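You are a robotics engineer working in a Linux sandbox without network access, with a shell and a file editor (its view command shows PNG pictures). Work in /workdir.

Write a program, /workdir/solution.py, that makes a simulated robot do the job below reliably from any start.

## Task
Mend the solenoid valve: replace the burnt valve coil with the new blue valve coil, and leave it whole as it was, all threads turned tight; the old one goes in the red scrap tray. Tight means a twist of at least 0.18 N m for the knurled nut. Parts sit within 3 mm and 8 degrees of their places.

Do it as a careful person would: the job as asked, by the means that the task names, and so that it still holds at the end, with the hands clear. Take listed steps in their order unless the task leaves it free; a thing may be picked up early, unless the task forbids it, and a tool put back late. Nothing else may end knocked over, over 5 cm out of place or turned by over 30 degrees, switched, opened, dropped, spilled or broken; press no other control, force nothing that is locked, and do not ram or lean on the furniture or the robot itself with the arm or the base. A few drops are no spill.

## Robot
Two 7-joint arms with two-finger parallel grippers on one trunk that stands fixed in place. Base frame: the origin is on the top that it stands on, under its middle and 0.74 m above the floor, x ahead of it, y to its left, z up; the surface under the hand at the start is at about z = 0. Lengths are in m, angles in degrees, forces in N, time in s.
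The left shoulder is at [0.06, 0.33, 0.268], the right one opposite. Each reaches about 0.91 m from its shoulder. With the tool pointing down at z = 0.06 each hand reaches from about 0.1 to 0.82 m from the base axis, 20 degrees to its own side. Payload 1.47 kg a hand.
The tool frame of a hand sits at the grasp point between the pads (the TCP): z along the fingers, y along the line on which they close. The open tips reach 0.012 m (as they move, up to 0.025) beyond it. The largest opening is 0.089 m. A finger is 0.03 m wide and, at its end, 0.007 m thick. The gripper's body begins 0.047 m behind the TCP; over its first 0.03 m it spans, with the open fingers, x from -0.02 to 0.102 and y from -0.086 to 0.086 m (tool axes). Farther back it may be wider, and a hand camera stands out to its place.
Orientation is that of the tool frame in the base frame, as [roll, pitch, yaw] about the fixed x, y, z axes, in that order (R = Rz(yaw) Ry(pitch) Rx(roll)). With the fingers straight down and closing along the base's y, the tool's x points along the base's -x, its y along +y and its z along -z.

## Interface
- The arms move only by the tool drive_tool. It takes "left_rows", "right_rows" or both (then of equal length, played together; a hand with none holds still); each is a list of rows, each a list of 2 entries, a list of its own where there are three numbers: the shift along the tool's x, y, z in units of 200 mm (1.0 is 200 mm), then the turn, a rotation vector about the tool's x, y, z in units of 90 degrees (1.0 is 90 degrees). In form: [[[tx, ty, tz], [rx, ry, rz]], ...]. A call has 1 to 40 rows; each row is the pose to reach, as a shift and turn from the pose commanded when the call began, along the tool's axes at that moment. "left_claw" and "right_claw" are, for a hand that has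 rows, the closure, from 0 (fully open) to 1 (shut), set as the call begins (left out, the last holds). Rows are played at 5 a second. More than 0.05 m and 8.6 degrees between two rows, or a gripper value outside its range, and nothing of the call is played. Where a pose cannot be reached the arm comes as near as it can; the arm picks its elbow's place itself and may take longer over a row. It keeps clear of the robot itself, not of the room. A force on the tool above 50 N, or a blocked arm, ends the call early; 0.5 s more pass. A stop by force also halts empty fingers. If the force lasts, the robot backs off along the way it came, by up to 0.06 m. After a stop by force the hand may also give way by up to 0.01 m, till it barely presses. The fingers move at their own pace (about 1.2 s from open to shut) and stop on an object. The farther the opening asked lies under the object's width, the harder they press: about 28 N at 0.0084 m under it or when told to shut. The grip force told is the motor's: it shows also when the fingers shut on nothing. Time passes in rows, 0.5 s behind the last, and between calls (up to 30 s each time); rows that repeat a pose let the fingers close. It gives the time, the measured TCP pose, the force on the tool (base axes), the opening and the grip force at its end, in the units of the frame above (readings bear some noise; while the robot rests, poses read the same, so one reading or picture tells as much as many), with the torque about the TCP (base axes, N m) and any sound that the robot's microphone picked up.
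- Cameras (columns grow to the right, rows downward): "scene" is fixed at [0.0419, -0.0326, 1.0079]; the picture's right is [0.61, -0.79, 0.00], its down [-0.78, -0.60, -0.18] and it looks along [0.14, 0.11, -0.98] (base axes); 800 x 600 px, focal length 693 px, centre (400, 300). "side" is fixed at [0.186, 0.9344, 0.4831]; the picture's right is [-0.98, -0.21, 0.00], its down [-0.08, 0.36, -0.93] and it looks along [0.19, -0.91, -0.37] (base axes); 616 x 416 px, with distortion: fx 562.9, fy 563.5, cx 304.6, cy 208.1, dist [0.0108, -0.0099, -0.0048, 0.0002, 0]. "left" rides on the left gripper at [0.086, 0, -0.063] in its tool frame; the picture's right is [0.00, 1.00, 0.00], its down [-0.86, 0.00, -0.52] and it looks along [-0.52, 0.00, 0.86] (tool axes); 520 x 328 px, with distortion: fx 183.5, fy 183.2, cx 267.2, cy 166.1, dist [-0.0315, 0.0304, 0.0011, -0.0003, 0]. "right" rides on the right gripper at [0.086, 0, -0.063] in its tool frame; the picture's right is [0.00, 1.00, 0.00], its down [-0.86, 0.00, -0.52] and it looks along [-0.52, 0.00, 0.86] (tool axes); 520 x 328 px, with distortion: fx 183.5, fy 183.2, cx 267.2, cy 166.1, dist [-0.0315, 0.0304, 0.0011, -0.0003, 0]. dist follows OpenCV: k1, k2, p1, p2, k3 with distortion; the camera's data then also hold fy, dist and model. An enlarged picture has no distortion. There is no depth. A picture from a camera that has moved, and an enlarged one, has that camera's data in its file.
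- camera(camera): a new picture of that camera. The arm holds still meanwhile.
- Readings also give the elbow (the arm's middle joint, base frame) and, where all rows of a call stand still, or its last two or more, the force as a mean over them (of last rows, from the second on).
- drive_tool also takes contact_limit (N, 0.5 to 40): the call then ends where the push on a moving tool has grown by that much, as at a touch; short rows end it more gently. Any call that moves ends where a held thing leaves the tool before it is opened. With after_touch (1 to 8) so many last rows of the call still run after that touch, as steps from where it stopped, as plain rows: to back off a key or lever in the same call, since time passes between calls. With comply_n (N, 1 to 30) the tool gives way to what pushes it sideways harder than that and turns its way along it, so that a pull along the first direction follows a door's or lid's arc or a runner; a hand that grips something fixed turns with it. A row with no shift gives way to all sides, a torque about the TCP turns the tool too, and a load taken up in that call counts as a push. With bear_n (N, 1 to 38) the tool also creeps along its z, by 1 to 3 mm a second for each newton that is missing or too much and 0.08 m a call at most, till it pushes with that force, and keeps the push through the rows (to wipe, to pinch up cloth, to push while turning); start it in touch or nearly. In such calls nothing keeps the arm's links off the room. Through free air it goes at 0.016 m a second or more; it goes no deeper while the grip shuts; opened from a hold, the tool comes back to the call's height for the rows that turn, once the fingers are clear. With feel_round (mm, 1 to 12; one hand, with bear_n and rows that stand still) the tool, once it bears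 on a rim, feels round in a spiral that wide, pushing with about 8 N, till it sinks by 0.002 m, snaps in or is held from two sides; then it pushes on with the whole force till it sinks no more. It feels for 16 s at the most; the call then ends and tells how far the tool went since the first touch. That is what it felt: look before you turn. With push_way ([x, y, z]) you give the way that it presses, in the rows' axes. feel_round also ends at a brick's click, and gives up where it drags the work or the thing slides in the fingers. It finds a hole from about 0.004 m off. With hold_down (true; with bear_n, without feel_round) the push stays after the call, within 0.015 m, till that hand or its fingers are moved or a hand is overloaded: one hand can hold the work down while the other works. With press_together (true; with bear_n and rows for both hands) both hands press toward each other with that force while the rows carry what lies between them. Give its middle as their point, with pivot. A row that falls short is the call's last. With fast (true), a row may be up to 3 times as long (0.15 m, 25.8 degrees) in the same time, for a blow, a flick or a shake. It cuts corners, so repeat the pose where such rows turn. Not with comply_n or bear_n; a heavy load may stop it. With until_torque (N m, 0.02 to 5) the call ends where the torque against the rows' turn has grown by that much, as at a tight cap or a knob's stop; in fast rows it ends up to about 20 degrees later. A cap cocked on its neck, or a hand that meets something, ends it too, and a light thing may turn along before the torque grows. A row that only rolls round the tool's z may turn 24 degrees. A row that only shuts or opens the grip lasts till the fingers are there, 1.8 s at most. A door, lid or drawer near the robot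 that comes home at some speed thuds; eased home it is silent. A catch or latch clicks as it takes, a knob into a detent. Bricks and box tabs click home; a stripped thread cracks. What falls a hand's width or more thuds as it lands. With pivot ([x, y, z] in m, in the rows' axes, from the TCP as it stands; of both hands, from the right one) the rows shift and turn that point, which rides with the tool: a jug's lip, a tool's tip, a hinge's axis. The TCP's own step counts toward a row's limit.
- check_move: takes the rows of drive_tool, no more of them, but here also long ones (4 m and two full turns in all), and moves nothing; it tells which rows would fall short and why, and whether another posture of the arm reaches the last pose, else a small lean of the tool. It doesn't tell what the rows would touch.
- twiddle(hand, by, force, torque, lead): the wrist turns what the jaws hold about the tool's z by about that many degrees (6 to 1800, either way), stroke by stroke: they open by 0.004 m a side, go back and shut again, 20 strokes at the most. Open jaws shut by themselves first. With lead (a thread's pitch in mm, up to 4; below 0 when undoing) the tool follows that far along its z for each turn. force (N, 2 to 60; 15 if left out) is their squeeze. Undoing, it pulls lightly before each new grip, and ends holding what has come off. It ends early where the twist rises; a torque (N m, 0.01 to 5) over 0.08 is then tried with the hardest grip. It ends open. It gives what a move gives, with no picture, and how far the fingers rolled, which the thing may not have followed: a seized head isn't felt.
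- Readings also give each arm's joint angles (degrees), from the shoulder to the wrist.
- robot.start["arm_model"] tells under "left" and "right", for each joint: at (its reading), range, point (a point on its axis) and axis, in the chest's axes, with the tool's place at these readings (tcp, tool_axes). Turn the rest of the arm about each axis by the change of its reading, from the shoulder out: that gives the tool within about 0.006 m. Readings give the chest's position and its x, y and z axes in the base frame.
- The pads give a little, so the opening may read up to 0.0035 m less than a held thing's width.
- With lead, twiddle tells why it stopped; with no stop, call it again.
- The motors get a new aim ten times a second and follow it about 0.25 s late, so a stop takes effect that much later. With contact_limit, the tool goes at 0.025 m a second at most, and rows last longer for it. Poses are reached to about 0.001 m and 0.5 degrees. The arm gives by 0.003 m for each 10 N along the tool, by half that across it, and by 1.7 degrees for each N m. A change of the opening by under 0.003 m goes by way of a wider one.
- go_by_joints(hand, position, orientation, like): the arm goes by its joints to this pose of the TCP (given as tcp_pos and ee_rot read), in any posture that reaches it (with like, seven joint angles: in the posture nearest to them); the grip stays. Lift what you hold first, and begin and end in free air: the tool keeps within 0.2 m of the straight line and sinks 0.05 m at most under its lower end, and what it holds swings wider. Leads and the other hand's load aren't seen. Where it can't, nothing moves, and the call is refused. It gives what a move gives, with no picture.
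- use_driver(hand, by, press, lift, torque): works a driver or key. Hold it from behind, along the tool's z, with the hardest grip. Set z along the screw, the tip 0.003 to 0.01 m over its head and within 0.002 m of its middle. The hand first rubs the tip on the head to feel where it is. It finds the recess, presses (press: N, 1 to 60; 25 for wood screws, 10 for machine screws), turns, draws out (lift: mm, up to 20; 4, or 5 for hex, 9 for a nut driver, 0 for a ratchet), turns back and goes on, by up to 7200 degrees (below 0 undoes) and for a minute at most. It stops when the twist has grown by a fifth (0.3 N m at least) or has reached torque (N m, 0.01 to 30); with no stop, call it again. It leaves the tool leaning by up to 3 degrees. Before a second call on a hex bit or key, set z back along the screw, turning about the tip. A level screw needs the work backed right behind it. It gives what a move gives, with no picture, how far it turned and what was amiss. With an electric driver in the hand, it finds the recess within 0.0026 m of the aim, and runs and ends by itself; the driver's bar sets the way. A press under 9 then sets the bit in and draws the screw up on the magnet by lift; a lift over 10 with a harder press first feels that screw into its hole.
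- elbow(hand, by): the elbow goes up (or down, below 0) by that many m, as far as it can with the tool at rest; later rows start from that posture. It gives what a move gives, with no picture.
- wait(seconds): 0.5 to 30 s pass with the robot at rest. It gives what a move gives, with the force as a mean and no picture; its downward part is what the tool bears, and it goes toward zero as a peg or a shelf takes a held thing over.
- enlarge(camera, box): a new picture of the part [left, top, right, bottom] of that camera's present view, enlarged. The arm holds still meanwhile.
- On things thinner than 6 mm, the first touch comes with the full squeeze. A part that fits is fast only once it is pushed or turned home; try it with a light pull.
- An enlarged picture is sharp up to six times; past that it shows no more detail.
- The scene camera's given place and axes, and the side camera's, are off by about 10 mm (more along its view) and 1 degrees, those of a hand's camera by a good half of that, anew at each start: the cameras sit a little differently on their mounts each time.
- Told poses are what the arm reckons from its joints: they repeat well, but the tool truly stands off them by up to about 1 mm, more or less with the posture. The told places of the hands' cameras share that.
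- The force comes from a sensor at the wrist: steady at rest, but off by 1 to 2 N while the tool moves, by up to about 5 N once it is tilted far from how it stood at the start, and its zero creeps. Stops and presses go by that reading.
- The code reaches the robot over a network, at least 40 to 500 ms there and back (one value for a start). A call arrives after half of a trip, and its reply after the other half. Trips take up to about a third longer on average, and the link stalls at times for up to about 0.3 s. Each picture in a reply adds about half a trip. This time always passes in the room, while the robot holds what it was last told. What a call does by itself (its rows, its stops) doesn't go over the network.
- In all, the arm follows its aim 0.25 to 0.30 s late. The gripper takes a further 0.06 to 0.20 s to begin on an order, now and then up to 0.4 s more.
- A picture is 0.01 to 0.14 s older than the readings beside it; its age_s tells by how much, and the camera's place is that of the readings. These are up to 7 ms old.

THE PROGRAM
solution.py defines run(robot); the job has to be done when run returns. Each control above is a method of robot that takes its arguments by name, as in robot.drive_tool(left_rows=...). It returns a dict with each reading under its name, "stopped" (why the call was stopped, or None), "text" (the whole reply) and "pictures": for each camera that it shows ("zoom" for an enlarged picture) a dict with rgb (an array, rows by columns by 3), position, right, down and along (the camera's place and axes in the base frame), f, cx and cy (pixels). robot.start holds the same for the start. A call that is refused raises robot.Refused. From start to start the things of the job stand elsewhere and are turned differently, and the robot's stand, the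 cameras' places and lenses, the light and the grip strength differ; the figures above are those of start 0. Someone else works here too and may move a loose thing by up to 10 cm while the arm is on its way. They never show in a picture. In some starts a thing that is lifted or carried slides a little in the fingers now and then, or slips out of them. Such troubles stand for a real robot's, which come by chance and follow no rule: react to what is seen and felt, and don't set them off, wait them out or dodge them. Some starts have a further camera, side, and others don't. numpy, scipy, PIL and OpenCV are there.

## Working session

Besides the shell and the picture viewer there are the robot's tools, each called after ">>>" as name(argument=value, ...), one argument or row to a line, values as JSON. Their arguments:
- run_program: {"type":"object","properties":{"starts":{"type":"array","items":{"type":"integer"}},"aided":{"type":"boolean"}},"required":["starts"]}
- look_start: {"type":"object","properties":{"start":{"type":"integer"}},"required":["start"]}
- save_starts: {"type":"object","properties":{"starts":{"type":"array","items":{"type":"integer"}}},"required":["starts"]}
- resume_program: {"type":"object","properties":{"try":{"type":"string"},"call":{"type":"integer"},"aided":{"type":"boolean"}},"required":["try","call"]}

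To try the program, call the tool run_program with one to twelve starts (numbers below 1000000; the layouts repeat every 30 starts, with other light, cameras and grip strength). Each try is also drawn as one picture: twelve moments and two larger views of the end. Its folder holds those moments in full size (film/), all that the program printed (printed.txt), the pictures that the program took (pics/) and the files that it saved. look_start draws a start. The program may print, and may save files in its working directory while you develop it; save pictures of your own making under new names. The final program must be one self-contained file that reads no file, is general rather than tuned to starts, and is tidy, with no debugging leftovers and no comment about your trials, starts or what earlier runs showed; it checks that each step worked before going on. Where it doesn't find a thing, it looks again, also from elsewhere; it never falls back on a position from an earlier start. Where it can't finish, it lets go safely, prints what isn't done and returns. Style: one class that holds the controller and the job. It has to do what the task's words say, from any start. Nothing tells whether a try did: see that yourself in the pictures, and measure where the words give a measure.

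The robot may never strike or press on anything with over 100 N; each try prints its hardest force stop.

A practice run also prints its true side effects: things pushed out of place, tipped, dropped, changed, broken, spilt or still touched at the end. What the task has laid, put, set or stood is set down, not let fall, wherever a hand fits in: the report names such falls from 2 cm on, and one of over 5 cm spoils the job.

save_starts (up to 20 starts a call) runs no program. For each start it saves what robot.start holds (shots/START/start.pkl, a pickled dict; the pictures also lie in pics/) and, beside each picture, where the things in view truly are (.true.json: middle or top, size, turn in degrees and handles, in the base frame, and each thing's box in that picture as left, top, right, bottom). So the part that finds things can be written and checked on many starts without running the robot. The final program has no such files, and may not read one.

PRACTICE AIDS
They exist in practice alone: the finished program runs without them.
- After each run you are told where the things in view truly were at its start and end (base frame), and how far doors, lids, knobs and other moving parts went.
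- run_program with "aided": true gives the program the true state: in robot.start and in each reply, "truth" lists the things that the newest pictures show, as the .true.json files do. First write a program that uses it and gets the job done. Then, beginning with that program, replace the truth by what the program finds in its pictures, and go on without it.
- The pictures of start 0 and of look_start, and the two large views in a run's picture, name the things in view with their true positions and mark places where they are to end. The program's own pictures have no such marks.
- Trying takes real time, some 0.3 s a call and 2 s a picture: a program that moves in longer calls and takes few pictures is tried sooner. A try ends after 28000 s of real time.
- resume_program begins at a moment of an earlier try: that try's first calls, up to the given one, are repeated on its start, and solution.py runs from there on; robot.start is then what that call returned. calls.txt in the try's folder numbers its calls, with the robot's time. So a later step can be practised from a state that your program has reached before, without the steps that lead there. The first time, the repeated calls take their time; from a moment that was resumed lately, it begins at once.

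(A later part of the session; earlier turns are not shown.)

```bash
cd /workdir && cp -r src src_bak2 && ./mk.sh final && cat dev_tail.py e6.py dv.py vw.py t9.py lg.sh
```

```text
1529 solution.py


# ================================================================ DEV ONLY
import pickle as _pk, builtins as _bi, time as _tm, traceback as _tb
np.set_printoptions(precision=2,suppress=True,linewidth=200)
_f=open('out.txt','w'); _depth=[0]; _log=[]
def _p(*a): _bi.print('  '*_depth[0]+' '.join(str(x) for x in a),file=_f,flush=True)
def print(*a): _bi.print(*a); _p('PRINT',*a)
def _s(x):
    if isinstance(x,np.ndarray) and x.shape==(4,4):
        y=x if x[2,2]>-0.3 else x@turn(x=180)
        return '<%.1f %.1f %.1f y%.1f l%.1f%s>'%(*x[:3,3]*1000,heading(upright(y)[:3,0]),lean(y),'' if y is x else 'v')
    if isinstance(x,np.ndarray) and x.size<8: return str((x*1000).round(1))
    if isinstance(x,(float,np.floating)): return '%.4g'%x
    if isinstance(x,(str,int,bool,np.bool_)) or x is None: return str(x)
    if isinstance(x,(tuple,list)): return '('+','.join(_s(y) for y in x[:3])+(',..%d'%len(x) if len(x)>3 else '')+')'
    return '.'
def _trace(n):
    g=getattr(ValveMender,n)
    def w(self,*a,**k):
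        _p(n,*[_s(x) for x in a]); _depth[0]+=1
        try: r=g(self,*a,**k)
        finally: _depth[0]-=1
        ex=''
        if n in('track_held','grip'): ex='in_hand '+_s(self.in_hand)+' pitch %.1f'%pitch_of(self.in_hand)
        if n=='calibrate': ex='mount %s %s'%(self.mounts[self.hand][:3,3]*1000,rotation_vector(self.mounts[self.hand]))
        if n=='choose_hand': ex=self.hand
        if n=='survey': ex=str(np.array(self.bounds))+str({k:_s(v) for k,v in self.things.items()})
        if ex or _s(r) not in('None','.'): _p(' =',n,_s(r),ex)
        return r
    w.__name__=n; setattr(ValveMender,n,w)
for _n in [k for k,v in vars(ValveMender).items() if callable(v) and k[0]!='_' and k not in 'call tool gap angles check_grip solids room strain parking rows drive move rise set_gap passable swing view_of glance zoom on_mat valve_group valve_views load on_stem stroke_strain take in_reach travel travel_to_any circle look_about free_places pose_of force twist other fitting_cost elbow_room route try_any in_tray underside fitting_turns likely_places over_stem'.split()]: _trace(_n)
def _tf(n):
    g=globals()[n]
    def w(*a,**k):
        _q[0]+=1
        try: r=g(*a,**k)
        finally: _q[0]-=1
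        if not _q[0]:
            nm=a[0] if isinstance(a[0],str) else next((k for D in(MODELS,BARRELS) for k,v in D.items() if v is a[0][0][0]),'?')
            _p('~',n,nm,_s(r),_tr(nm))
        return r
    globals()[n]=w
_q=[0]; _T={}
_NM={'leaflet':'valve leaflet','tray':'red scrap tray','valve':'solenoid valve','board':'spares board','new coil':'blue valve coil','old coil':'burnt valve coil','nut':'knurled nut'}
def _tr(n):
    t=_T.get(_NM.get(n)); return 'TRUE %s y%.0f t%s'%([round(c*1000) for c in t['centre']],t['yaw'],t.get('tilt')) if t else ''
for _n in('fit_edges','fit_part','fit_held','find_connector','part_places','spot'): _tf(_n)
class _R:
    def __init__(s,r): s.r=r; s.start=r.start; s.Refused=r.Refused; s.job=None
    def __getattr__(s,n):
        def f(**k):
            j=s.job; h=j.hand
            try: r=getattr(s.r,n)(**k)
            except s.Refused as e: _p('REFUSED',n,str(e)[:150],k if n!='drive_tool' else ''); raise
            for t in r.get('truth') or []:
                if 'centre' in t: _T[t['name']]=t
            if n in('camera','enlarge'):
                pic=list(r['pictures'].values())[0]
                _log.append(dict(pic=pic,cam=k['camera'],tag='/'.join(x.name for x in _tb.extract_stack()[-9:-3] if x.name not in('w','<listcomp>','<genexpr>','mend','attempt','run')),r={a:b for a,b in {**j.readings,**r}.items() if a.startswith(('left','right'))},T=dict(_T),things=dict(j.things),fitted=dict(j.fitted),held=j.held,in_hand=j.in_hand,bounds=j.bounds,mounts={a:b.copy() for a,b in j.mounts.items()}))
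                _p('pic',len(_log)-1,k['camera'])
            elif n=='check_move':
                if 'short' in r['text']: _p('check',r['text'][:200])
            else:
                j.readings.update(r); a={x:(round(y,2) if isinstance(y,float) else y) for x,y in k.items() if not x.endswith('rows') and x not in('hand','position','orientation','like')}
                _p('>',n[:5],h[0],a or '','t%.0f'%r['time_s'],_s(j.tool()),'F',r[h+'_ft_force'],'Tz',r[h+'_torque'][2],'g%.1f'%(r[h+'_finger_gap']*1000),*(['q',[round(x) for x in r[h+'_joint angles']]] if n!='drive_tool' else []),*(['STOP',r['stopped'][:110]] if r['stopped'] else []),*([l for l in r['text'].split('\n') if not l.startswith(('left','right','chest','time_s','stopped'))]))
            return r
        return f
def run(robot):
    R=_R(robot); R.job=j=ValveMender(R); t0=_tm.process_time()
    try: _main(j)
    except Exception: _p(_tb.format_exc()); _bi.print('CRASH',_tb.format_exc()[-300:])
    _p('cpu',_tm.process_time()-t0); _pk.dump(_log,open('log.pkl','wb'))
def _main(j): j.mend()
def _main(j):
    rng=np.random.default_rng(int(abs(j.tool()[0,3])*1e4))
    def drops(name,n):
        def fetch(): j.fetch(name)
        for k in range(n):
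            ok=j.attempt(fetch,5); t=_T[_NM[name]]
            print('TEST',name,k,ok,'tilt',t.get('tilt'))
            if not ok: return False
            v=j.things['valve'][:3,3]; P=[hanging((v[0]+rng.uniform(-.04,.1),v[1]+rng.uniform(-.12,.12),0.15),y,rng.choice([0,0,50])) for y in range(0,360,30)]
            j.travel_to_any([p for p in P if j.strain(p)<0.5]); p=j.tool()@j.in_hand; j.held=None; j.set_gap(0.06); j.things[name]=shift(*p[:2,3],PARTS[name].half)
            j.call('wait',seconds=2); j.glance(j.hand); t=_T[_NM[name]]; print('DROPPED',(inverse(j.things['valve'])@shift(*t['centre']))[:3,3]*1000,t.get('tilt'))
        return True
    all(j.attempt(s) for s in(j.survey,j.take_nut_off,j.scrap_old_coil)) and drops('new coil',3) and j.attempt(j.fit_new_coil)
    j.attempt(j.put_aside)
    drops('nut',3) and 'new coil' in j.fitted and j.attempt(j.fit_nut) and print('MENDED')
import pickle,glob,time,mos
for f in sorted(glob.glob('src/[a-x]_*.py')): exec(compile(open(f).read(),f,'exec'))
np.set_printoptions(precision=2,suppress=True,linewidth=170)
def tool_of(l,h):
    T=shift(*l['r'][h+'_tcp_pos']); T[:3,:3]=Rotation.from_euler('xyz',l['r'][h+'_ee_rot'],degrees=True).as_matrix(); return T
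def load(run):
    L=pickle.load(open(f'runs/{run}/log.pkl','rb')); G={}; M={'left':np.eye(4),'right':np.eye(4)}
    for l in L:
        c=l['cam']; G.setdefault(c,mat_gain(l['pic']['rgb']))
        l['v']=make_view(l['pic'],G[c],M.get(c),[(fingers(l['r'][c+'_finger_gap']),tool_of(l,c))] if c in M else [])
    return L,M
def show(view,items,scale=1,reach=None):
    im=np.clip(view.image[:,:,::-1]*150,0,255).astype('u1'); im=cv2.resize(im,None,fx=scale,fy=scale,interpolation=cv2.INTER_CUBIC)
    for shape,pose in items:
        i,p,t,o=visible_edges(shape,pose,view,[(s.solids,q) for s,q in items])
        for u in (project(view,p)+0.5)*scale-0.5:
            if abs(u).max()<5000: cv2.circle(im,(int(u[0]*16),int(u[1]*16)),16,(255,0,255),-1,cv2.LINE_AA,4)
    return im
def pr(T): return f'{T[:3,3]*1000} yaw {heading(upright(T)[:3,0]):.1f} lean {lean(T):.1f}'
def load2(run):
    L=pickle.load(open(f'runs/{run}/log.pkl','rb')); G={}
    for l in L:
        c=l['cam']; G.setdefault(c,mat_gain(l['pic']['rgb']))
        l['v']=make_view(l['pic'],G[c],L[-1]['mounts'].get(c),[(fingers(l['r'][c+'_finger_gap']),tool_of(l,c))] if c in SIDES else [])
    return L
def items(l):
    it=[(MODELS[n],p) for n,p in l['things'].items()]
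    if 'valve' in l['things']: it+=[(MODELS[n],l['things']['valve']@p) for n,p in l['fitted'].items()]
    if l['held']: it.append((MODELS[l['held']],tool_of(l,l['cam'] if l['cam'] in SIDES else 'left')@l['in_hand']))
    return it
def job_at(l,hand='left',s=0):
    st=pickle.load(open(f'shots/{s%30}/start.pkl','rb')); j=ValveMender(SimpleNamespace(start=st)); j.readings.update(l['r']); j.hand=hand
    j.things=dict(l['things']); j.fitted=dict(l['fitted']); j.held=l['held']; j.in_hand=l['in_hand']; j.bounds=l['bounds']; beside(j); return j
def beside(self):
    for hand, other in itertools.permutations(SIDES):
        idle = arm_balls(self.arms[other], posture(self.arms[other], self.parking(other)), 0.089)
        self.beside[hand] = np.vstack([MAST, idle.upper, idle.fore, idle.hand])
def job_true(s):
    import lay
    T=lay.truth(s); st=pickle.load(open(f'shots/{s}/start.pkl','rb')); j=ValveMender(SimpleNamespace(start=st))
    for n,m in lay.NM.items():
        if m in T: t=T[m]; j.things[n]=shift(*t['centre'][:2],t['centre'][2]*(n=='new coil'))@turn(z=t['yaw'])
    j.bounds=(0.75,min(-0.44,j.things['valve'][1,3]-0.63),0.7); beside(j); return j
from dv import *
import sys
# vw.py cols w overlay run:idx,idx ...
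ims=[]
for a in sys.argv[4:]:
    r,idx=a.split(':'); L=load2(r)
    for i in eval('['+idx+']'):
        l=L[i]; im=show(l['v'],items(l) if sys.argv[3]=='1' else [],1); cv2.putText(im,f"{r.split('start')[1]}#{i} {l['tag'].split('/')[-1]}",(3,20),0,0.7,(0,255,255),2); ims.append(im)
mos.mosaic(ims,'pics/m.png',int(sys.argv[1]),int(sys.argv[2]))
from dv import *
import sys
NM={'new coil':'blue valve coil','old coil':'burnt valve coil','nut':'knurled nut'}
import re
for r in sys.argv[1:]:
    L=load2(r); txt=open(f'runs/{r}/out.txt').read()
    for m in re.finditer(r'\n *inspect ([a-z ]+) \[(.*?)\].*?pic (\d+)',txt,re.S):
        name=m[1]; p=np.array(m[2].split(),float)/1000; i=int(m[3]); I=L[i:i+3]
        if len(I)<3 or not all(l['tag'].endswith('inspect') for l in I): continue
        j=job_at(I[0]); P,q=fit_part(name,p,[l['v'] for l in I],j.solids(name)); t=I[2]['T'][NM[name]]
        print(r[-2:],i,name,'%.2f'%q,pr(P),'| true',(np.array(t['centre'])*1000).round(),t['yaw'],t.get('tilt'),'off %.0f'%(np.linalg.norm(p-t['centre'])*1000))
#!/bin/sh
# lg.sh run : compact log
grep -v "^ *track_\|^ *feel\|= feel\|~ spot\|recognise\|overlook\|park\|^ *grasps\|attempt" runs/$1/out.txt | sed 's/^ *//; s/stopped in row//; s/the force on the tool changed by as much as was asked.*/touch/; s/.contact_limit.: //; s/fit_edges/fe/; s/.[a-z]*_claw.: /c/; s/ ([a-z]* hand)//; s/drive //' | awk '/^pic/{p=p" #"$2; next} {print $0 p; p=""}' | sed 's/ F \[[^]]*\] Tz [-0-9.]*//; s/go_by_joints it found no way there; nothing moved//' | cut -c1-170
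```

>>> run_program(
  starts=[116,91],
)

```text
start 116: the program ran to its end; ended at 665 s after 251 calls; force stops 0; side effects: none; picture: runs/014_start116/film.png
truly, at the start (base frame, m): solenoid valve middle [0.174, -0.199, 0.049], turned -30.0 degrees; blue valve coil middle [0.307, 0.13, 0.024], turned 71.0 degrees; knurled nut middle [0.174, -0.199, 0.095], turned -30.0 degrees; burnt valve coil middle [0.173, -0.202, 0.069], turned -30.0 degrees; red scrap tray top [0.357, -0.4, 0.004], turned 86.0 degrees; red scrap tray middle [0.357, -0.4, 0.015], turned -94.0 degrees; spares board middle [0.334, 0.059, 0.005], turned -94.0 degrees; valve leaflet middle [0.595, -0.217, 0.133], turned -91.0 degrees
truly, at the end (base frame, m): solenoid valve middle [0.175, -0.2, 0.049], turned -30.0 degrees; blue valve coil middle [0.172, -0.203, 0.069], turned -29.0 degrees; knurled nut middle [0.175, -0.2, 0.095], turned -59.0 degrees; burnt valve coil middle [0.365, -0.408, 0.023], turned 0.0 degrees; red scrap tray top [0.357, -0.4, 0.004], turned 86.0 degrees; red scrap tray middle [0.357, -0.4, 0.015], turned -94.0 degrees; valve leaflet middle [0.595, -0.217, 0.133], turned -91.0 degrees
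fit_nut: the nut has turned in the fingers
The valve is mended.

start 91: the program ran to its end; ended at 567 s after 196 calls; force stops 0; side effects: none; picture: runs/014_start91/film.png
truly, at the start (base frame, m): solenoid valve middle [0.153, 0.032, 0.049], turned -82.0 degrees; blue valve coil middle [0.227, 0.295, 0.019], turned -84.0 degrees; knurled nut middle [0.153, 0.032, 0.095], turned -82.0 degrees; burnt valve coil middle [0.149, 0.031, 0.069], turned -82.0 degrees; valve leaflet middle [0.458, 0.087, 0.133], turned -87.0 degrees; spares board middle [0.174, 0.232, 0.005], turned -102.0 degrees; red scrap tray middle [0.159, -0.143, 0.015], turned -97.0 degrees
truly, at the end (base frame, m): solenoid valve middle [0.152, 0.033, 0.049], turned -82.0 degrees; blue valve coil middle [0.149, 0.032, 0.069], turned -82.0 degrees; knurled nut middle [0.152, 0.033, 0.095], turned -83.0 degrees; burnt valve coil middle [0.155, -0.141, 0.023], turned -149.0 degrees; red scrap tray top [0.159, -0.143, 0.004], turned 83.0 degrees
The valve is mended.
```

View /workdir/runs/014_start116/film.png

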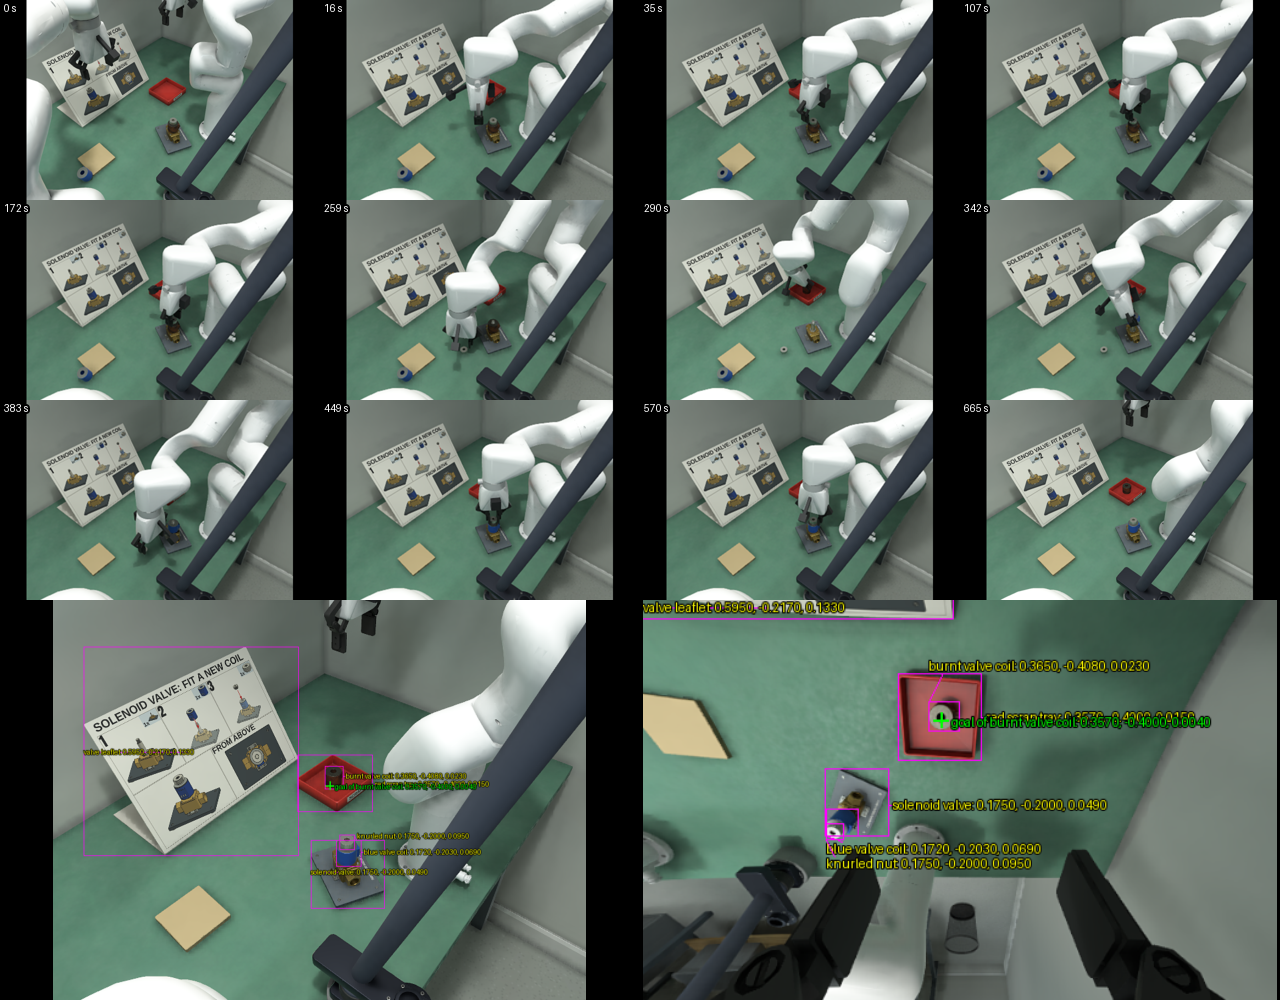

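```bash
cd /workdir && time python3 t9.py 013_start86 013_start70 013_start73 013_start64 013_start65 013_start75
```

```text
86 38 new coil 0.00 [349.75  38.24   5.02] yaw 66.7 lean 39.9 | true [384. 160.  19.] 128.0 0 off 98
86 42 new coil 0.96 [380.04 158.5   19.72] yaw 127.7 lean 0.1 | true [384. 160.  19.] 128.0 0 off 14
86 48 new coil 0.00 [ 218.16 -225.06   -7.17] yaw -5.4 lean 36.2 | true [ 194. -125.   23.] -3.0 90 off 78
86 52 new coil 0.90 [ 196.21 -124.87   20.28] yaw -33.0 lean 90.2 | true [ 194. -125.   23.] -3.0 90 off 4
86 58 new coil 0.95 [ 301.47 -119.17   19.26] yaw 46.2 lean 0.1 | true [ 305. -122.   19.] 46.0 0 off 6
86 64 new coil 0.00 [ 220.55 -197.31    1.75] yaw 60.4 lean 10.7 | true [ 478. -203.   24.] 2.0 90 off 213
86 68 new coil 0.29 [ 521.04 -177.33    5.23] yaw -129.8 lean 20.6 | true [ 478. -203.   24.] 2.0 90 off 14
86 75 new coil 0.41 [ 482.09 -203.14   31.73] yaw -156.4 lean 41.9 | true [ 478. -203.   24.] 2.0 90 off 41
86 86 new coil 0.00 [ 526.81 -231.85   17.8 ] yaw -104.7 lean 50.2 | true [ 478. -203.   24.] 2.0 90 off 10
86 93 new coil 0.22 [ 120.79 -198.34   -1.33] yaw 17.3 lean 13.4 | true [ 478. -203.   24.] 2.0 90 off 365
86 96 new coil 0.16 [ 151.83 -156.55    8.31] yaw 0.2 lean 20.7 | true [ 478. -203.   24.] 2.0 90 off 335
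86 99 new coil 0.41 [ 143.89 -214.91   -2.17] yaw 35.2 lean 10.6 | true [ 478. -203.   24.] 2.0 90 off 322
86 102 new coil 0.00 [ 229.56 -201.47    1.27] yaw 2.4 lean 14.9 | true [ 478. -203.   24.] 2.0 90 off 288
86 105 new coil 0.29 [ 190.6  -240.48   -3.53] yaw 62.2 lean 10.9 | true [ 478. -203.   24.] 2.0 90 off 282
86 108 new coil 0.14 [ 222.62 -200.13    3.17] yaw 84.2 lean 24.3 | true [ 478. -203.   24.] 2.0 90 off 243
86 111 new coil 0.00 [ 216.11 -206.85   -8.39] yaw 111.2 lean 15.7 | true [ 478. -203.   24.] 2.0 90 off 213
86 115 new coil 0.31 [ 517.14 -178.01    5.33] yaw -172.9 lean 7.1 | true [ 478. -203.   24.] 2.0 90 off 14
86 122 new coil 0.39 [ 482.31 -203.39   31.37] yaw 112.0 lean 41.7 | true [ 478. -203.   24.] 2.0 90 off 41
86 133 new coil 0.00 [ 523.6  -238.83    2.44] yaw -39.3 lean 20.5 | true [ 478. -203.   24.] 2.0 90 off 10
86 140 new coil 0.23 [ 119.58 -194.7    -5.1 ] yaw 14.1 lean 3.3 | true [ 478. -203.   24.] 2.0 90 off 365
86 143 new coil 0.14 [ 151.76 -157.53    4.37] yaw 0.1 lean 22.2 | true [ 478. -203.   24.] 2.0 90 off 335
86 146 new coil 0.00 [ 212.1  -236.06   -5.3 ] yaw -4.7 lean 4.0 | true [ 478. -203.   24.] 2.0 90 off 322
86 149 new coil 0.00 [ 233.61 -198.36   -7.32] yaw -104.4 lean 5.8 | true [ 478. -203.   24.] 2.0 90 off 288
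86 152 new coil 0.28 [ 190.06 -240.32   -4.87] yaw -92.0 lean 11.6 | true [ 478. -203.   24.] 2.0 90 off 282
86 155 new coil 0.13 [ 218.75 -199.12    6.93] yaw -25.3 lean 150.4 | true [ 478. -203.   24.] 2.0 90 off 243
86 167 new coil 0.00 [ 208.9  -198.34   -7.13] yaw 37.5 lean 22.1 | true [ 478. -203.   24.] 2.0 90 off 213
86 171 new coil 0.39 [ 484.12 -202.61   30.94] yaw 72.9 lean 35.9 | true [ 478. -203.   24.] 2.0 90 off 19
86 178 new coil 0.26 [ 516.99 -183.36    5.45] yaw -17.7 lean 5.3 | true [ 478. -203.   24.] 2.0 90 off 12
86 181 new coil 0.00 [ 524.32 -222.88   13.58] yaw -72.2 lean 28.3 | true [ 478. -203.   24.] 2.0 90 off 41
86 196 new coil 0.38 [ 108.31 -202.56  -10.96] yaw 128.6 lean 22.7 | true [ 478. -203.   24.] 2.0 90 off 364
86 199 new coil 0.29 [ 136.54 -168.27   -4.66] yaw -61.5 lean 17.9 | true [ 478. -203.   24.] 2.0 90 off 334
86 202 new coil 0.57 [ 149.76 -215.92   -9.79] yaw -4.8 lean 131.2 | true [ 478. -203.   24.] 2.0 90 off 321
86 205 new coil 0.16 [ 221.2  -195.54    5.01] yaw -50.7 lean 25.7 | true [ 478. -203.   24.] 2.0 90 off 287
86 208 new coil 0.22 [ 207.71 -241.7     7.86] yaw -32.3 lean 29.1 | true [ 478. -203.   24.] 2.0 90 off 282
86 211 new coil 0.13 [ 223.64 -197.46    4.7 ] yaw -58.4 lean 14.5 | true [ 478. -203.   24.] 2.0 90 off 242
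86 214 new coil 0.00 [ 207.23 -197.72   -7.38] yaw -172.9 lean 20.9 | true [ 478. -203.   24.] 2.0 90 off 213
86 218 new coil 0.36 [ 483.32 -203.55   31.53] yaw 59.4 lean 41.1 | true [ 478. -203.   24.] 2.0 90 off 19
86 225 new coil 0.00 [ 520.05 -153.45  -13.08] yaw -177.9 lean 34.4 | true [ 478. -203.   24.] 2.0 90 off 12
86 228 new coil 0.00 [ 524.85 -211.25   10.46] yaw -50.9 lean 31.6 | true [ 478. -203.   24.] 2.0 90 off 41
86 239 new coil 0.43 [ 106.63 -201.97  -11.39] yaw 107.0 lean 27.4 | true [ 478. -203.   24.] 2.0 90 off 364
86 242 new coil 0.16 [ 150.12 -157.91    5.97] yaw -149.4 lean 25.3 | true [ 478. -203.   24.] 2.0 90 off 334
86 245 new coil 0.65 [ 183.51 -237.43   -9.38] yaw -92.3 lean 15.2 | true [ 478. -203.   24.] 2.0 90 off 321
86 248 new coil 0.00 [ 220.84 -197.01    4.81] yaw -160.2 lean 31.0 | true [ 478. -203.   24.] 2.0 90 off 287
86 251 new coil 0.18 [ 209.58 -238.7    13.44] yaw -169.8 lean 24.3 | true [ 478. -203.   24.] 2.0 90 off 282
86 254 new coil 0.16 [ 222.54 -195.96    4.42] yaw -42.3 lean 24.5 | true [ 478. -203.   24.] 2.0 90 off 242
86 257 new coil 0.00 [ 211.49 -203.85   -9.53] yaw -74.3 lean 148.6 | true [ 478. -203.   24.] 2.0 90 off 213
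86 261 new coil 0.00 [ 522.44 -165.66   -3.43] yaw -169.8 lean 11.6 | true [ 478. -203.   24.] 2.0 90 off 14
86 268 new coil 0.43 [ 481.94 -203.29   31.81] yaw 110.5 lean 41.9 | true [ 478. -203.   24.] 2.0 90 off 41
86 279 new coil 0.00 [ 524.36 -234.79   12.11] yaw 104.1 lean 156.5 | true [ 478. -203.   24.] 2.0 90 off 10
86 286 new coil 0.23 [ 118.35 -197.15   -2.12] yaw 21.8 lean 3.9 | true [ 478. -203.   24.] 2.0 90 off 364
86 289 new coil 0.14 [ 149.9  -159.55   11.43] yaw -9.9 lean 35.0 | true [ 478. -203.   24.] 2.0 90 off 334
86 292 new coil 0.00 [ 148.8  -215.86  -18.88] yaw 34.3 lean 14.3 | true [ 478. -203.   24.] 2.0 90 off 321
86 295 new coil 0.00 [ 227.45 -199.18   -1.47] yaw -49.7 lean 28.6 | true [ 478. -203.   24.] 2.0 90 off 287
86 298 new coil 0.30 [ 187.86 -242.13   -5.22] yaw 48.6 lean 2.9 | true [ 478. -203.   24.] 2.0 90 off 282
86 301 new coil 0.12 [ 218.42 -199.17    7.63] yaw 109.3 lean 31.2 | true [ 478. -203.   24.] 2.0 90 off 242
86 304 nut 0.98 [219.91 -77.26   7.79] yaw -40.8 lean 0.2 | true [220. -77.   8.] 84.0 0 off 2
86 310 nut 0.42 [ 153.2  -125.17    5.83] yaw 86.6 lean 81.8 | true [257.   6.   8.] -87.0 0 off 143
86 314 nut 0.96 [256.02   6.5    7.73] yaw 45.5 lean 0.4 | true [257.   6.   8.] -87.0 0 off 7
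86 320 nut 0.96 [ 248.72 -141.86    7.86] yaw 28.5 lean 0.3 | true [ 249. -142.    8.] -87.0 0 off 2
70 38 new coil 0.96 [341.01 131.59  19.13] yaw 167.0 lean 0.1 | true [343. 134.  19.] 166.0 0 off 8
70 44 new coil 0.19 [185.33 151.02   5.22] yaw 30.9 lean 32.2 | true [158. 318.  24.] -175.0 90 off 176
70 48 new coil 0.26 [158.6  316.53  34.53] yaw -41.3 lean 2.8 | true [158. 318.  24.] -175.0 90 off 25
70 55 new coil 0.22 [158.28 320.34  33.37] yaw -169.7 lean 1.2 | true [158. 318.  24.] -175.0 90 off 7
70 70 new coil 0.21 [191.37 149.38  12.61] yaw 35.5 lean 32.0 | true [158. 318.  24.] -175.0 90 off 158
70 73 new coil 0.14 [225.98 126.68   7.89] yaw -38.6 lean 36.6 | true [158. 318.  24.] -175.0 90 off 208
70 76 new coil 0.35 [149.22  90.03   4.38] yaw 108.6 lean 48.8 | true [158. 318.  24.] -175.0 90 off 200
70 79 new coil 0.14 [200.23  64.51 -11.4 ] yaw 150.7 lean 24.6 | true [158. 318.  24.] -175.0 90 off 242
70 82 new coil 0.20 [136.88  71.45  -1.34] yaw 166.3 lean 19.1 | true [158. 318.  24.] -175.0 90 off 245
70 85 new coil 0.20 [188.66  49.21   7.04] yaw -106.0 lean 40.1 | true [158. 318.  24.] -175.0 90 off 280
70 97 new coil 0.62 [177.97 144.59 -17.37] yaw 157.7 lean 27.0 | true [158. 318.  24.] -175.0 90 off 176
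70 101 new coil 0.40 [159.5  319.5   26.79] yaw 23.2 lean 45.9 | true [158. 318.  24.] -175.0 90 off 19
70 108 new coil 0.00 [108.89 318.22  10.66] yaw 106.2 lean 143.1 | true [158. 318.  24.] -175.0 90 off 6
70 123 new coil 0.33 [176.41 142.75 -14.08] yaw 159.5 lean 6.4 | true [158. 318.  24.] -175.0 90 off 159
70 126 new coil 0.21 [229.35 122.04   4.06] yaw 78.6 lean 11.7 | true [158. 318.  24.] -175.0 90 off 210
70 129 new coil 0.32 [153.32  93.03  -1.05] yaw 40.4 lean 26.6 | true [158. 318.  24.] -175.0 90 off 201
70 132 new coil 0.00 [170.98  43.62 -10.44] yaw 86.6 lean 159.7 | true [158. 318.  24.] -175.0 90 off 243
70 135 new coil 0.26 [140.48  72.41   1.88] yaw -67.2 lean 4.5 | true [158. 318.  24.] -175.0 90 off 246
70 138 new coil 0.28 [182.79  46.3   -2.4 ] yaw 39.2 lean 162.5 | true [158. 318.  24.] -175.0 90 off 281
70 141 new coil 0.62 [178.7  146.31 -13.47] yaw 110.2 lean 14.0 | true [158. 318.  24.] -175.0 90 off 176
70 145 new coil 0.42 [160.32 319.54  26.26] yaw 25.9 lean 45.9 | true [158. 318.  24.] -175.0 90 off 19
70 152 new coil 0.39 [152.1  324.06  20.52] yaw -72.3 lean 144.4 | true [158. 318.  24.] -175.0 90 off 6
70 167 new coil 0.23 [180.59 150.82  -5.06] yaw 102.8 lean 6.6 | true [158. 318.  24.] -175.0 90 off 159
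70 170 new coil 0.19 [227.78 124.06   5.55] yaw -99.1 lean 21.8 | true [158. 318.  24.] -175.0 90 off 210
70 173 new coil 0.53 [157.55  99.01   6.14] yaw 53.6 lean 47.4 | true [158. 318.  24.] -175.0 90 off 201
70 176 new coil 0.24 [196.71  56.06   4.01] yaw 12.8 lean 62.7 | true [158. 318.  24.] -175.0 90 off 243
70 179 new coil 0.26 [136.59  71.96  -4.49] yaw 23.3 lean 16.9 | true [158. 318.  24.] -175.0 90 off 246
70 182 new coil 0.21 [181.26  47.24  -2.51] yaw 38.9 lean 16.7 | true [158. 318.  24.] -175.0 90 off 281
70 185 new coil 0.20 [184.56 151.2    3.33] yaw -60.6 lean 28.5 | true [158. 318.  24.] -175.0 90 off 176
70 189 new coil 0.26 [159.52 316.51  33.4 ] yaw -13.2 lean 6.5 | true [158. 318.  24.] -175.0 90 off 25
70 196 new coil 0.23 [159.   321.84  43.97] yaw 153.5 lean 173.4 | true [158. 318.  24.] -175.0 90 off 16
70 211 new coil 0.22 [185.3  150.47   8.14] yaw 28.0 lean 39.2 | true [158. 318.  24.] -175.0 90 off 159
70 214 new coil 0.17 [230.08 133.19   3.46] yaw -72.5 lean 13.1 | true [158. 318.  24.] -175.0 90 off 210
70 217 new coil 0.00 [186.32 156.71   4.62] yaw 18.2 lean 38.8 | true [158. 318.  24.] -175.0 90 off 201
70 220 new coil 0.00 [181.87  50.08   2.86] yaw -8.0 lean 45.5 | true [158. 318.  24.] -175.0 90 off 243
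70 223 new coil 0.19 [138.83  74.03  -0.57] yaw 156.2 lean 31.9 | true [158. 318.  24.] -175.0 90 off 246
70 226 new coil 0.13 [172.5   49.6   -2.58] yaw -115.8 lean 16.9 | true [158. 318.  24.] -175.0 90 off 281
70 229 new coil 0.22 [184.66 152.09   2.5 ] yaw -58.6 lean 26.0 | true [158. 318.  24.] -175.0 90 off 176
70 233 new coil 0.31 [158.08 323.44  26.23] yaw 177.2 lean 154.0 | true [158. 318.  24.] -175.0 90 off 24
70 240 new coil 0.22 [158.27 320.56  33.05] yaw 105.9 lean 179.8 | true [158. 318.  24.] -175.0 90 off 7
70 255 new coil 0.21 [184.7  152.74   3.02] yaw -28.6 lean 26.2 | true [158. 318.  24.] -175.0 90 off 159
70 258 new coil 0.18 [230.47 132.69   4.54] yaw -80.7 lean 15.0 | true [158. 318.  24.] -175.0 90 off 210
70 261 new coil 0.25 [146.39  89.1   -0.61] yaw 103.2 lean 30.7 | true [158. 318.  24.] -175.0 90 off 201
70 264 new coil 0.00 [182.24  50.35   2.78] yaw -17.5 lean 49.2 | true [158. 318.  24.] -175.0 90 off 243
70 267 new coil 0.16 [138.74  74.58   0.39] yaw 12.9 lean 33.0 | true [158. 318.  24.] -175.0 90 off 246
70 270 new coil 0.21 [188.78  49.06   7.33] yaw -143.5 lean 40.7 | true [158. 318.  24.] -175.0 90 off 281
70 273 nut 0.96 [298.68  41.16   7.47] yaw -7.8 lean 0.4 | true [299.  39.   8.] -153.0 0 off 4
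70 279 nut 0.74 [165.46 100.76  39.26] yaw 169.7 lean 76.8 | true [132.  17.   8.] 38.0 180 off 62
70 282 nut 0.90 [164.68 109.94  14.87] yaw 146.6 lean 102.7 | true [132.  17.   8.] 38.0 180 off 94
70 285 nut 0.98 [169.85 114.68   5.19] yaw -159.8 lean 101.2 | true [132.  17.   8.] 38.0 180 off 99
70 288 nut 0.51 [152.05 118.48  15.49] yaw -32.7 lean 133.6 | true [132.  17.   8.] 38.0 180 off 105
70 292 nut 0.91 [131.76  18.06   7.4 ] yaw 71.5 lean 179.2 | true [132.  17.   8.] 38.0 180 off 12
70 298 nut 0.90 [315.94  77.93   7.45] yaw -162.0 lean 179.8 | true [317.  76.   8.] 64.0 180 off 7
70 304 nut 0.88 [322.66  81.84   7.42] yaw -86.0 lean 179.9 | true [323.  80.   8.] 104.0 180 off 5
70 310 nut 0.89 [320.8   79.11   7.59] yaw 64.7 lean 179.7 | true [321.  77.   8.] 94.0 180 off 5
70 316 nut 0.91 [303.54  40.28  14.11] yaw -162.2 lean 90.3 | true [304.  38.  14.] -30.0 90 off 6
70 323 nut 0.97 [320.16  86.55   7.88] yaw -103.7 lean 0.4 | true [321.  85.   8.] 25.0 0 off 22
70 329 nut 0.96 [253.96  19.06   7.44] yaw 0.0 lean 0.3 | true [254.  17.   8.] 71.0 0 off 14
73 38 new coil 0.95 [204.61 136.61  19.43] yaw 21.1 lean 0.1 | true [205. 134.  19.] 21.0 0 off 2
73 42 new coil 0.00 [193.39 228.01  19.84] yaw 21.1 lean 0.8 | true [194. 225.  19.] 21.0 0 off 89
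73 46 new coil 0.98 [192.9 227.7  19.8] yaw 21.7 lean 0.4 | true [194. 225.  19.] 21.0 0 off 12
73 52 new coil 0.00 [511.57 139.06  24.91] yaw -8.6 lean 10.1 | true [403. 156.  19.] 96.0 180 off 64
73 56 new coil 0.96 [407.74 155.81  19.35] yaw -5.7 lean 180.0 | true [403. 156.  19.] 96.0 180 off 21
73 62 new coil 0.91 [200.    99.15  20.03] yaw 113.2 lean 90.1 | true [199.  99.  24.] 121.0 90 off 5
73 68 new coil 0.95 [201.89 100.04  19.41] yaw 120.4 lean 0.0 | true [204. 103.  19.] 120.0 0 off 6
73 74 new coil 0.16 [410.19 -18.99 -24.48] yaw 166.4 lean 54.7 | true [424. -50.  18.] -6.0 90 off 38
73 78 new coil 0.17 [411.43 -15.72   3.46] yaw -116.6 lean 26.6 | true [424. -50.  18.] -6.0 90 off 6
73 97 new coil 0.21 [330.5   74.57   0.36] yaw 56.8 lean 12.9 | true [424. -50.  18.] -6.0 90 off 164
73 100 new coil 0.14 [380.39  88.08   6.06] yaw -18.2 lean 21.8 | true [424. -50.  18.] -6.0 90 off 153
73 103 new coil 0.46 [335.32  60.97   2.44] yaw 108.0 lean 42.4 | true [424. -50.  18.] -6.0 90 off 119
73 106 new coil 0.00 [408.74   5.    -1.9 ] yaw -164.8 lean 29.9 | true [424. -50.  18.] -6.0 90 off 103
73 109 new coil 0.22 [353.39 -11.19   7.65] yaw -152.5 lean 14.3 | true [424. -50.  18.] -6.0 90 off 80
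73 112 new coil 0.19 [412.73  -8.59 -13.41] yaw 167.9 lean 28.4 | true [424. -50.  18.] -6.0 90 off 54
73 124 new coil 0.84 [421.43 -48.71  20.74] yaw 57.9 lean 90.0 | true [424. -50.  18.] -6.0 90 off 38
73 130 new coil 0.97 [200.97 104.56  19.92] yaw 28.0 lean 0.1 | true [203. 101.  19.] 28.0 0 off 4
73 136 new coil 0.93 [408.7  -56.97  19.91] yaw -84.0 lean 0.3 | true [404. -58.  19.] -84.0 0 off 17
73 150 nut 0.97 [240.61  21.47   8.17] yaw 67.6 lean 0.3 | true [240.  21.   8.] 93.0 0 off 2
73 156 nut 0.78 [379.22  12.69  23.92] yaw 0.8 lean 23.8 | true [440.  11.  13.] -17.0 47 off 21
73 164 nut 0.97 [439.65  11.27  13.72] yaw -3.5 lean 46.8 | true [440.  11.  13.] -17.0 47 off 5
73 170 nut 0.58 [352.72 -27.09   3.17] yaw 176.6 lean 153.6 | true [414. -74.   8.] -3.0 180 off 77
73 173 nut 0.42 [357.71 -35.08  -3.7 ] yaw 163.1 lean 54.3 | true [414. -74.   8.] -3.0 180 off 74
73 177 nut 0.91 [414.85 -74.89   7.74] yaw 108.7 lean 179.4 | true [414. -74.   8.] -3.0 180 off 8
73 183 nut 0.95 [239.42 -17.88  14.35] yaw 31.2 lean 89.6 | true [238. -17.  14.] 30.0 90 off 4
73 190 nut 0.97 [235.08  17.06   7.64] yaw -26.8 lean 0.6 | true [234.  18.   8.] 87.0 0 off 4
73 196 nut 0.92 [382.74 -46.52  14.24] yaw 124.6 lean 90.3 | true [382. -46.  14.] -161.0 90 off 18
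73 202 nut 0.98 [238.   -15.18   7.72] yaw 51.5 lean 0.5 | true [237. -14.   8.] 154.0 0 off 8
64 39 new coil 0.96 [287.73 187.79  19.25] yaw -38.4 lean 0.2 | true [286. 185.  19.] -38.0 0 off 20
64 43 new coil 0.00 [222.43 160.51  19.37] yaw -38.2 lean 0.2 | true [221. 157.  19.] -38.0 0 off 73
64 47 new coil 0.94 [223.03 160.36  19.39] yaw -37.6 lean 0.3 | true [221. 157.  19.] -38.0 0 off 13
64 53 new coil 0.94 [272.46 121.16  24.85] yaw 87.8 lean 19.1 | true [277. 121.  24.] 89.0 19 off 29
64 59 new coil 0.00 [229.18   8.18  -8.21] yaw 168.8 lean 9.9 | true [184. -61.  18.] -96.0 90 off 115
64 63 new coil 0.83 [182.96 -57.72  20.63] yaw 18.5 lean 89.8 | true [184. -61.  18.] -96.0 90 off 3
64 75 new coil 0.91 [184.45 -56.88  21.05] yaw 20.0 lean 89.9 | true [184. -61.  18.] -96.0 90 off 4
64 78 new coil 0.93 [184.3  -57.07  20.76] yaw -0.1 lean 89.9 | true [184. -61.  18.] -96.0 90 off 5
64 81 new coil 0.89 [183.1  -57.56  20.71] yaw 19.2 lean 89.8 | true [184. -61.  18.] -96.0 90 off 5
64 84 new coil 0.82 [183.19 -57.7   20.48] yaw 18.0 lean 89.7 | true [184. -61.  18.] -96.0 90 off 4
64 87 nut 0.96 [340.36  63.66   7.82] yaw 18.5 lean 0.8 | true [341.  64.   8.] 40.0 0 off 3
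64 93 nut 0.96 [326.56   1.86   7.98] yaw 44.7 lean 0.6 | true [328.   2.   8.] 89.0 0 off 6
64 99 nut 0.77 [170.31 -22.55   6.36] yaw 67.5 lean 123.7 | true [167. -24.  15.] 117.0 134 off 14
64 102 nut 0.77 [170.48 -27.13   2.57] yaw 51.1 lean 29.6 | true [167. -24.  15.] 117.0 134 off 9
64 105 nut 0.72 [170.14 -26.11   1.02] yaw -77.5 lean 25.7 | true [167. -24.  15.] 117.0 134 off 15
64 108 nut 0.77 [175.6  -55.95  28.5 ] yaw -106.1 lean 96.2 | true [167. -24.  15.] 117.0 134 off 14
64 111 nut 0.66 [171.19 -28.34   5.63] yaw -35.3 lean 117.5 | true [167. -24.  15.] 117.0 134 off 10
65 38 new coil 0.94 [225.74  33.12  19.47] yaw -167.0 lean 0.1 | true [225.  37.  19.] -167.0 0 off 7
65 44 new coil 0.93 [437.13 233.96  19.51] yaw -89.6 lean 0.1 | true [434. 233.  19.] -90.0 0 off 28
65 50 new coil 0.00 [341.44  23.27  19.31] yaw 118.2 lean 0.0 | true [345.  25.  19.] 118.0 0 off 51
65 54 new coil 0.95 [341.64  23.12  19.45] yaw 118.3 lean 0.2 | true [345.  25.  19.] 118.0 0 off 7
65 60 new coil 0.00 [477.44  50.82 -11.64] yaw -49.7 lean 24.4 | true [303.  10.  19.] -175.0 0 off 143
65 72 new coil 0.57 [470.93  57.44   8.13] yaw 14.7 lean 48.3 | true [303.  10.  19.] -175.0 0 off 170
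65 76 new coil 0.93 [303.25   6.23  19.68] yaw -175.1 lean 0.2 | true [303.  10.  19.] -175.0 0 off 20
65 90 nut 0.00 [316.62 -26.93  70.22] yaw -55.1 lean 124.3 | true [369. -49.   8.] -159.0 0 off 62
65 94 nut 0.97 [368.23 -49.63   8.24] yaw 17.8 lean 0.7 | true [369. -49.   8.] -159.0 0 off 7
65 100 nut 0.71 [364.25  67.98   3.35] yaw 0.0 lean 3.0 | true [384. -21.   8.] 150.0 0 off 64
65 103 nut 0.00 [348.94 120.78  27.2 ] yaw 163.9 lean 69.0 | true [384. -21.   8.] 150.0 0 off 91
65 107 nut 0.97 [383.84 -20.67   7.45] yaw -13.6 lean 0.6 | true [384. -21.   8.] 150.0 0 off 7
65 113 nut 0.72 [342.34 160.01  27.17] yaw 0.6 lean 27.1 | true [426. 175.   8.] -149.0 0 off 62
65 117 nut 0.80 [341.36 158.51  27.06] yaw -0.3 lean 21.8 | true [426. 175.   8.] -149.0 0 off 87
65 120 nut 0.69 [330.64 152.15  41.26] yaw -85.1 lean 35.2 | true [426. 175.   8.] -149.0 0 off 88
65 124 nut 0.95 [425.28 174.97   8.12] yaw 6.1 lean 1.2 | true [426. 175.   8.] -149.0 0 off 9
65 130 nut 0.00 [454.     0.44   7.05] yaw 128.8 lean 144.1 | true [434.  94.   8.] -108.0 0 off 84
65 134 nut 0.96 [433.86  93.93   8.41] yaw -11.9 lean 1.5 | true [434.  94.   8.] -108.0 0 off 7
65 137 nut 0.97 [434.08  94.51   7.45] yaw -0.0 lean 0.6 | true [434.  94.   8.] -108.0 0 off 0
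65 140 nut 0.96 [434.31  94.53   7.51] yaw 0.0 lean 0.6 | true [434.  94.   8.] -108.0 0 off 1
65 143 nut 0.97 [433.89  93.71   8.29] yaw -17.4 lean 1.6 | true [434.  94.   8.] -108.0 0 off 1
65 146 nut 0.96 [433.97  93.81   8.35] yaw -18.8 lean 1.3 | true [434.  94.   8.] -108.0 0 off 0
65 149 nut 0.96 [434.12  94.57   7.9 ] yaw -0.0 lean 0.5 | true [434.  94.   8.] -108.0 0 off 0
65 152 nut 0.96 [434.22  94.57   7.82] yaw 0.0 lean 0.6 | true [434.  94.   8.] -108.0 0 off 1
65 155 nut 0.98 [433.76  93.74   8.29] yaw -17.5 lean 1.3 | true [434.  94.   8.] -108.0 0 off 1
75 38 new coil 0.96 [224.72   6.39  19.31] yaw 20.1 lean 0.2 | true [226.   4.  19.] 20.0 0 off 19
75 44 new coil 0.14 [293.6  168.96   9.97] yaw -53.0 lean 36.7 | true [400. 212.  18.] -71.0 90 off 120
75 48 new coil 0.70 [398.63 213.64  19.95] yaw 102.8 lean 92.9 | true [400. 212.  18.] -71.0 90 off 9
75 54 new coil 0.98 [379.39 113.14  19.48] yaw 50.8 lean 0.1 | true [382. 112.  19.] 51.0 0 off 8
75 60 new coil 0.95 [309.88 234.49  27.32] yaw 86.7 lean 58.5 | true [312. 235.  24.] 88.0 58 off 7
75 66 new coil 0.21 [241.4   86.45   3.74] yaw -132.1 lean 45.5 | true [ 71. -32.  19.] 7.0 0 off 197
75 74 new coil 0.88 [ 69.82 -28.63  19.35] yaw 6.5 lean 0.2 | true [ 71. -32.  19.] 7.0 0 off 11
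75 78 new coil 0.79 [ 70.15 -28.33  19.59] yaw 7.0 lean 0.1 | true [ 71. -32.  19.] 7.0 0 off 4
75 82 new coil 0.79 [ 70.08 -28.39  19.41] yaw 6.3 lean 0.3 | true [ 71. -32.  19.] 7.0 0 off 4
75 86 new coil 0.81 [ 70.04 -28.49  19.51] yaw 7.0 lean 0.1 | true [ 71. -32.  19.] 7.0 0 off 4
75 90 new coil 0.81 [ 70.12 -28.36  19.8 ] yaw 6.9 lean 0.1 | true [ 71. -32.  19.] 7.0 0 off 4
75 95 new coil 0.94 [380.87 107.61  19.17] yaw -29.0 lean 0.1 | true [379. 105.  19.] -29.0 0 off 4
75 109 nut 0.97 [360.75 329.11   7.49] yaw -8.0 lean 0.4 | true [361. 330.   8.] 90.0 0 off 2
75 115 nut 0.98 [275.4   36.69   7.55] yaw 0.0 lean 0.2 | true [276.  37.   8.] 143.0 0 off 5
75 130 nut 0.93 [232.06 175.49  19.5 ] yaw -20.9 lean 178.5 | true [232. 176.  19.] 108.0 180 off 41
75 136 nut 0.92 [380.42 128.65   8.5 ] yaw 49.3 lean 179.6 | true [381. 129.   8.] 78.0 180 off 6
75 141 nut 0.00 [439.48 113.92  26.25] yaw 88.8 lean 140.0 | true [431.  91.   8.] 2.0 180 off 64
75 145 nut 0.90 [430.89  91.24   8.49] yaw 0.2 lean 178.2 | true [431.  91.   8.] 2.0 180 off 13
75 151 nut 0.96 [384.22 107.79  14.66] yaw -177.2 lean 91.3 | true [384. 108.  14.] -180.0 90 off 5
75 157 nut 0.98 [379.35 112.22   8.31] yaw -6.1 lean 0.1 | true [380. 112.   8.] 133.0 0 off 3
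75 163 nut 0.90 [286.51 131.62   7.04] yaw -132.4 lean 120.4 | true [349. -56.  14.] -63.0 90 off 154
75 166 nut 0.88 [273.38 136.11  42.7 ] yaw 1.7 lean 158.9 | true [349. -56.  14.] -63.0 90 off 198
75 169 nut 0.81 [289.58 121.61  35.9 ] yaw -51.6 lean 115.7 | true [349. -56.  14.] -63.0 90 off 208
75 172 nut 0.78 [264.44 157.39  24.83] yaw -53.7 lean 79.5 | true [349. -56.  14.] -63.0 90 off 198
75 175 nut 0.62 [266.73 157.2   20.88] yaw -17.6 lean 33.4 | true [349. -56.  14.] -63.0 90 off 231
75 178 nut 0.81 [272.06 157.56  23.86] yaw 1.4 lean 31.1 | true [349. -56.  14.] -63.0 90 off 233
75 182 nut 0.80 [272.33 157.78  23.98] yaw 2.1 lean 29.9 | true [349. -56.  14.] -63.0 90 off 229
75 185 nut 0.84 [272.36 157.93  23.86] yaw 1.9 lean 28.0 | true [349. -56.  14.] -63.0 90 off 227
real	8m30.813s
user	8m22.354s
sys	0m3.797s
```

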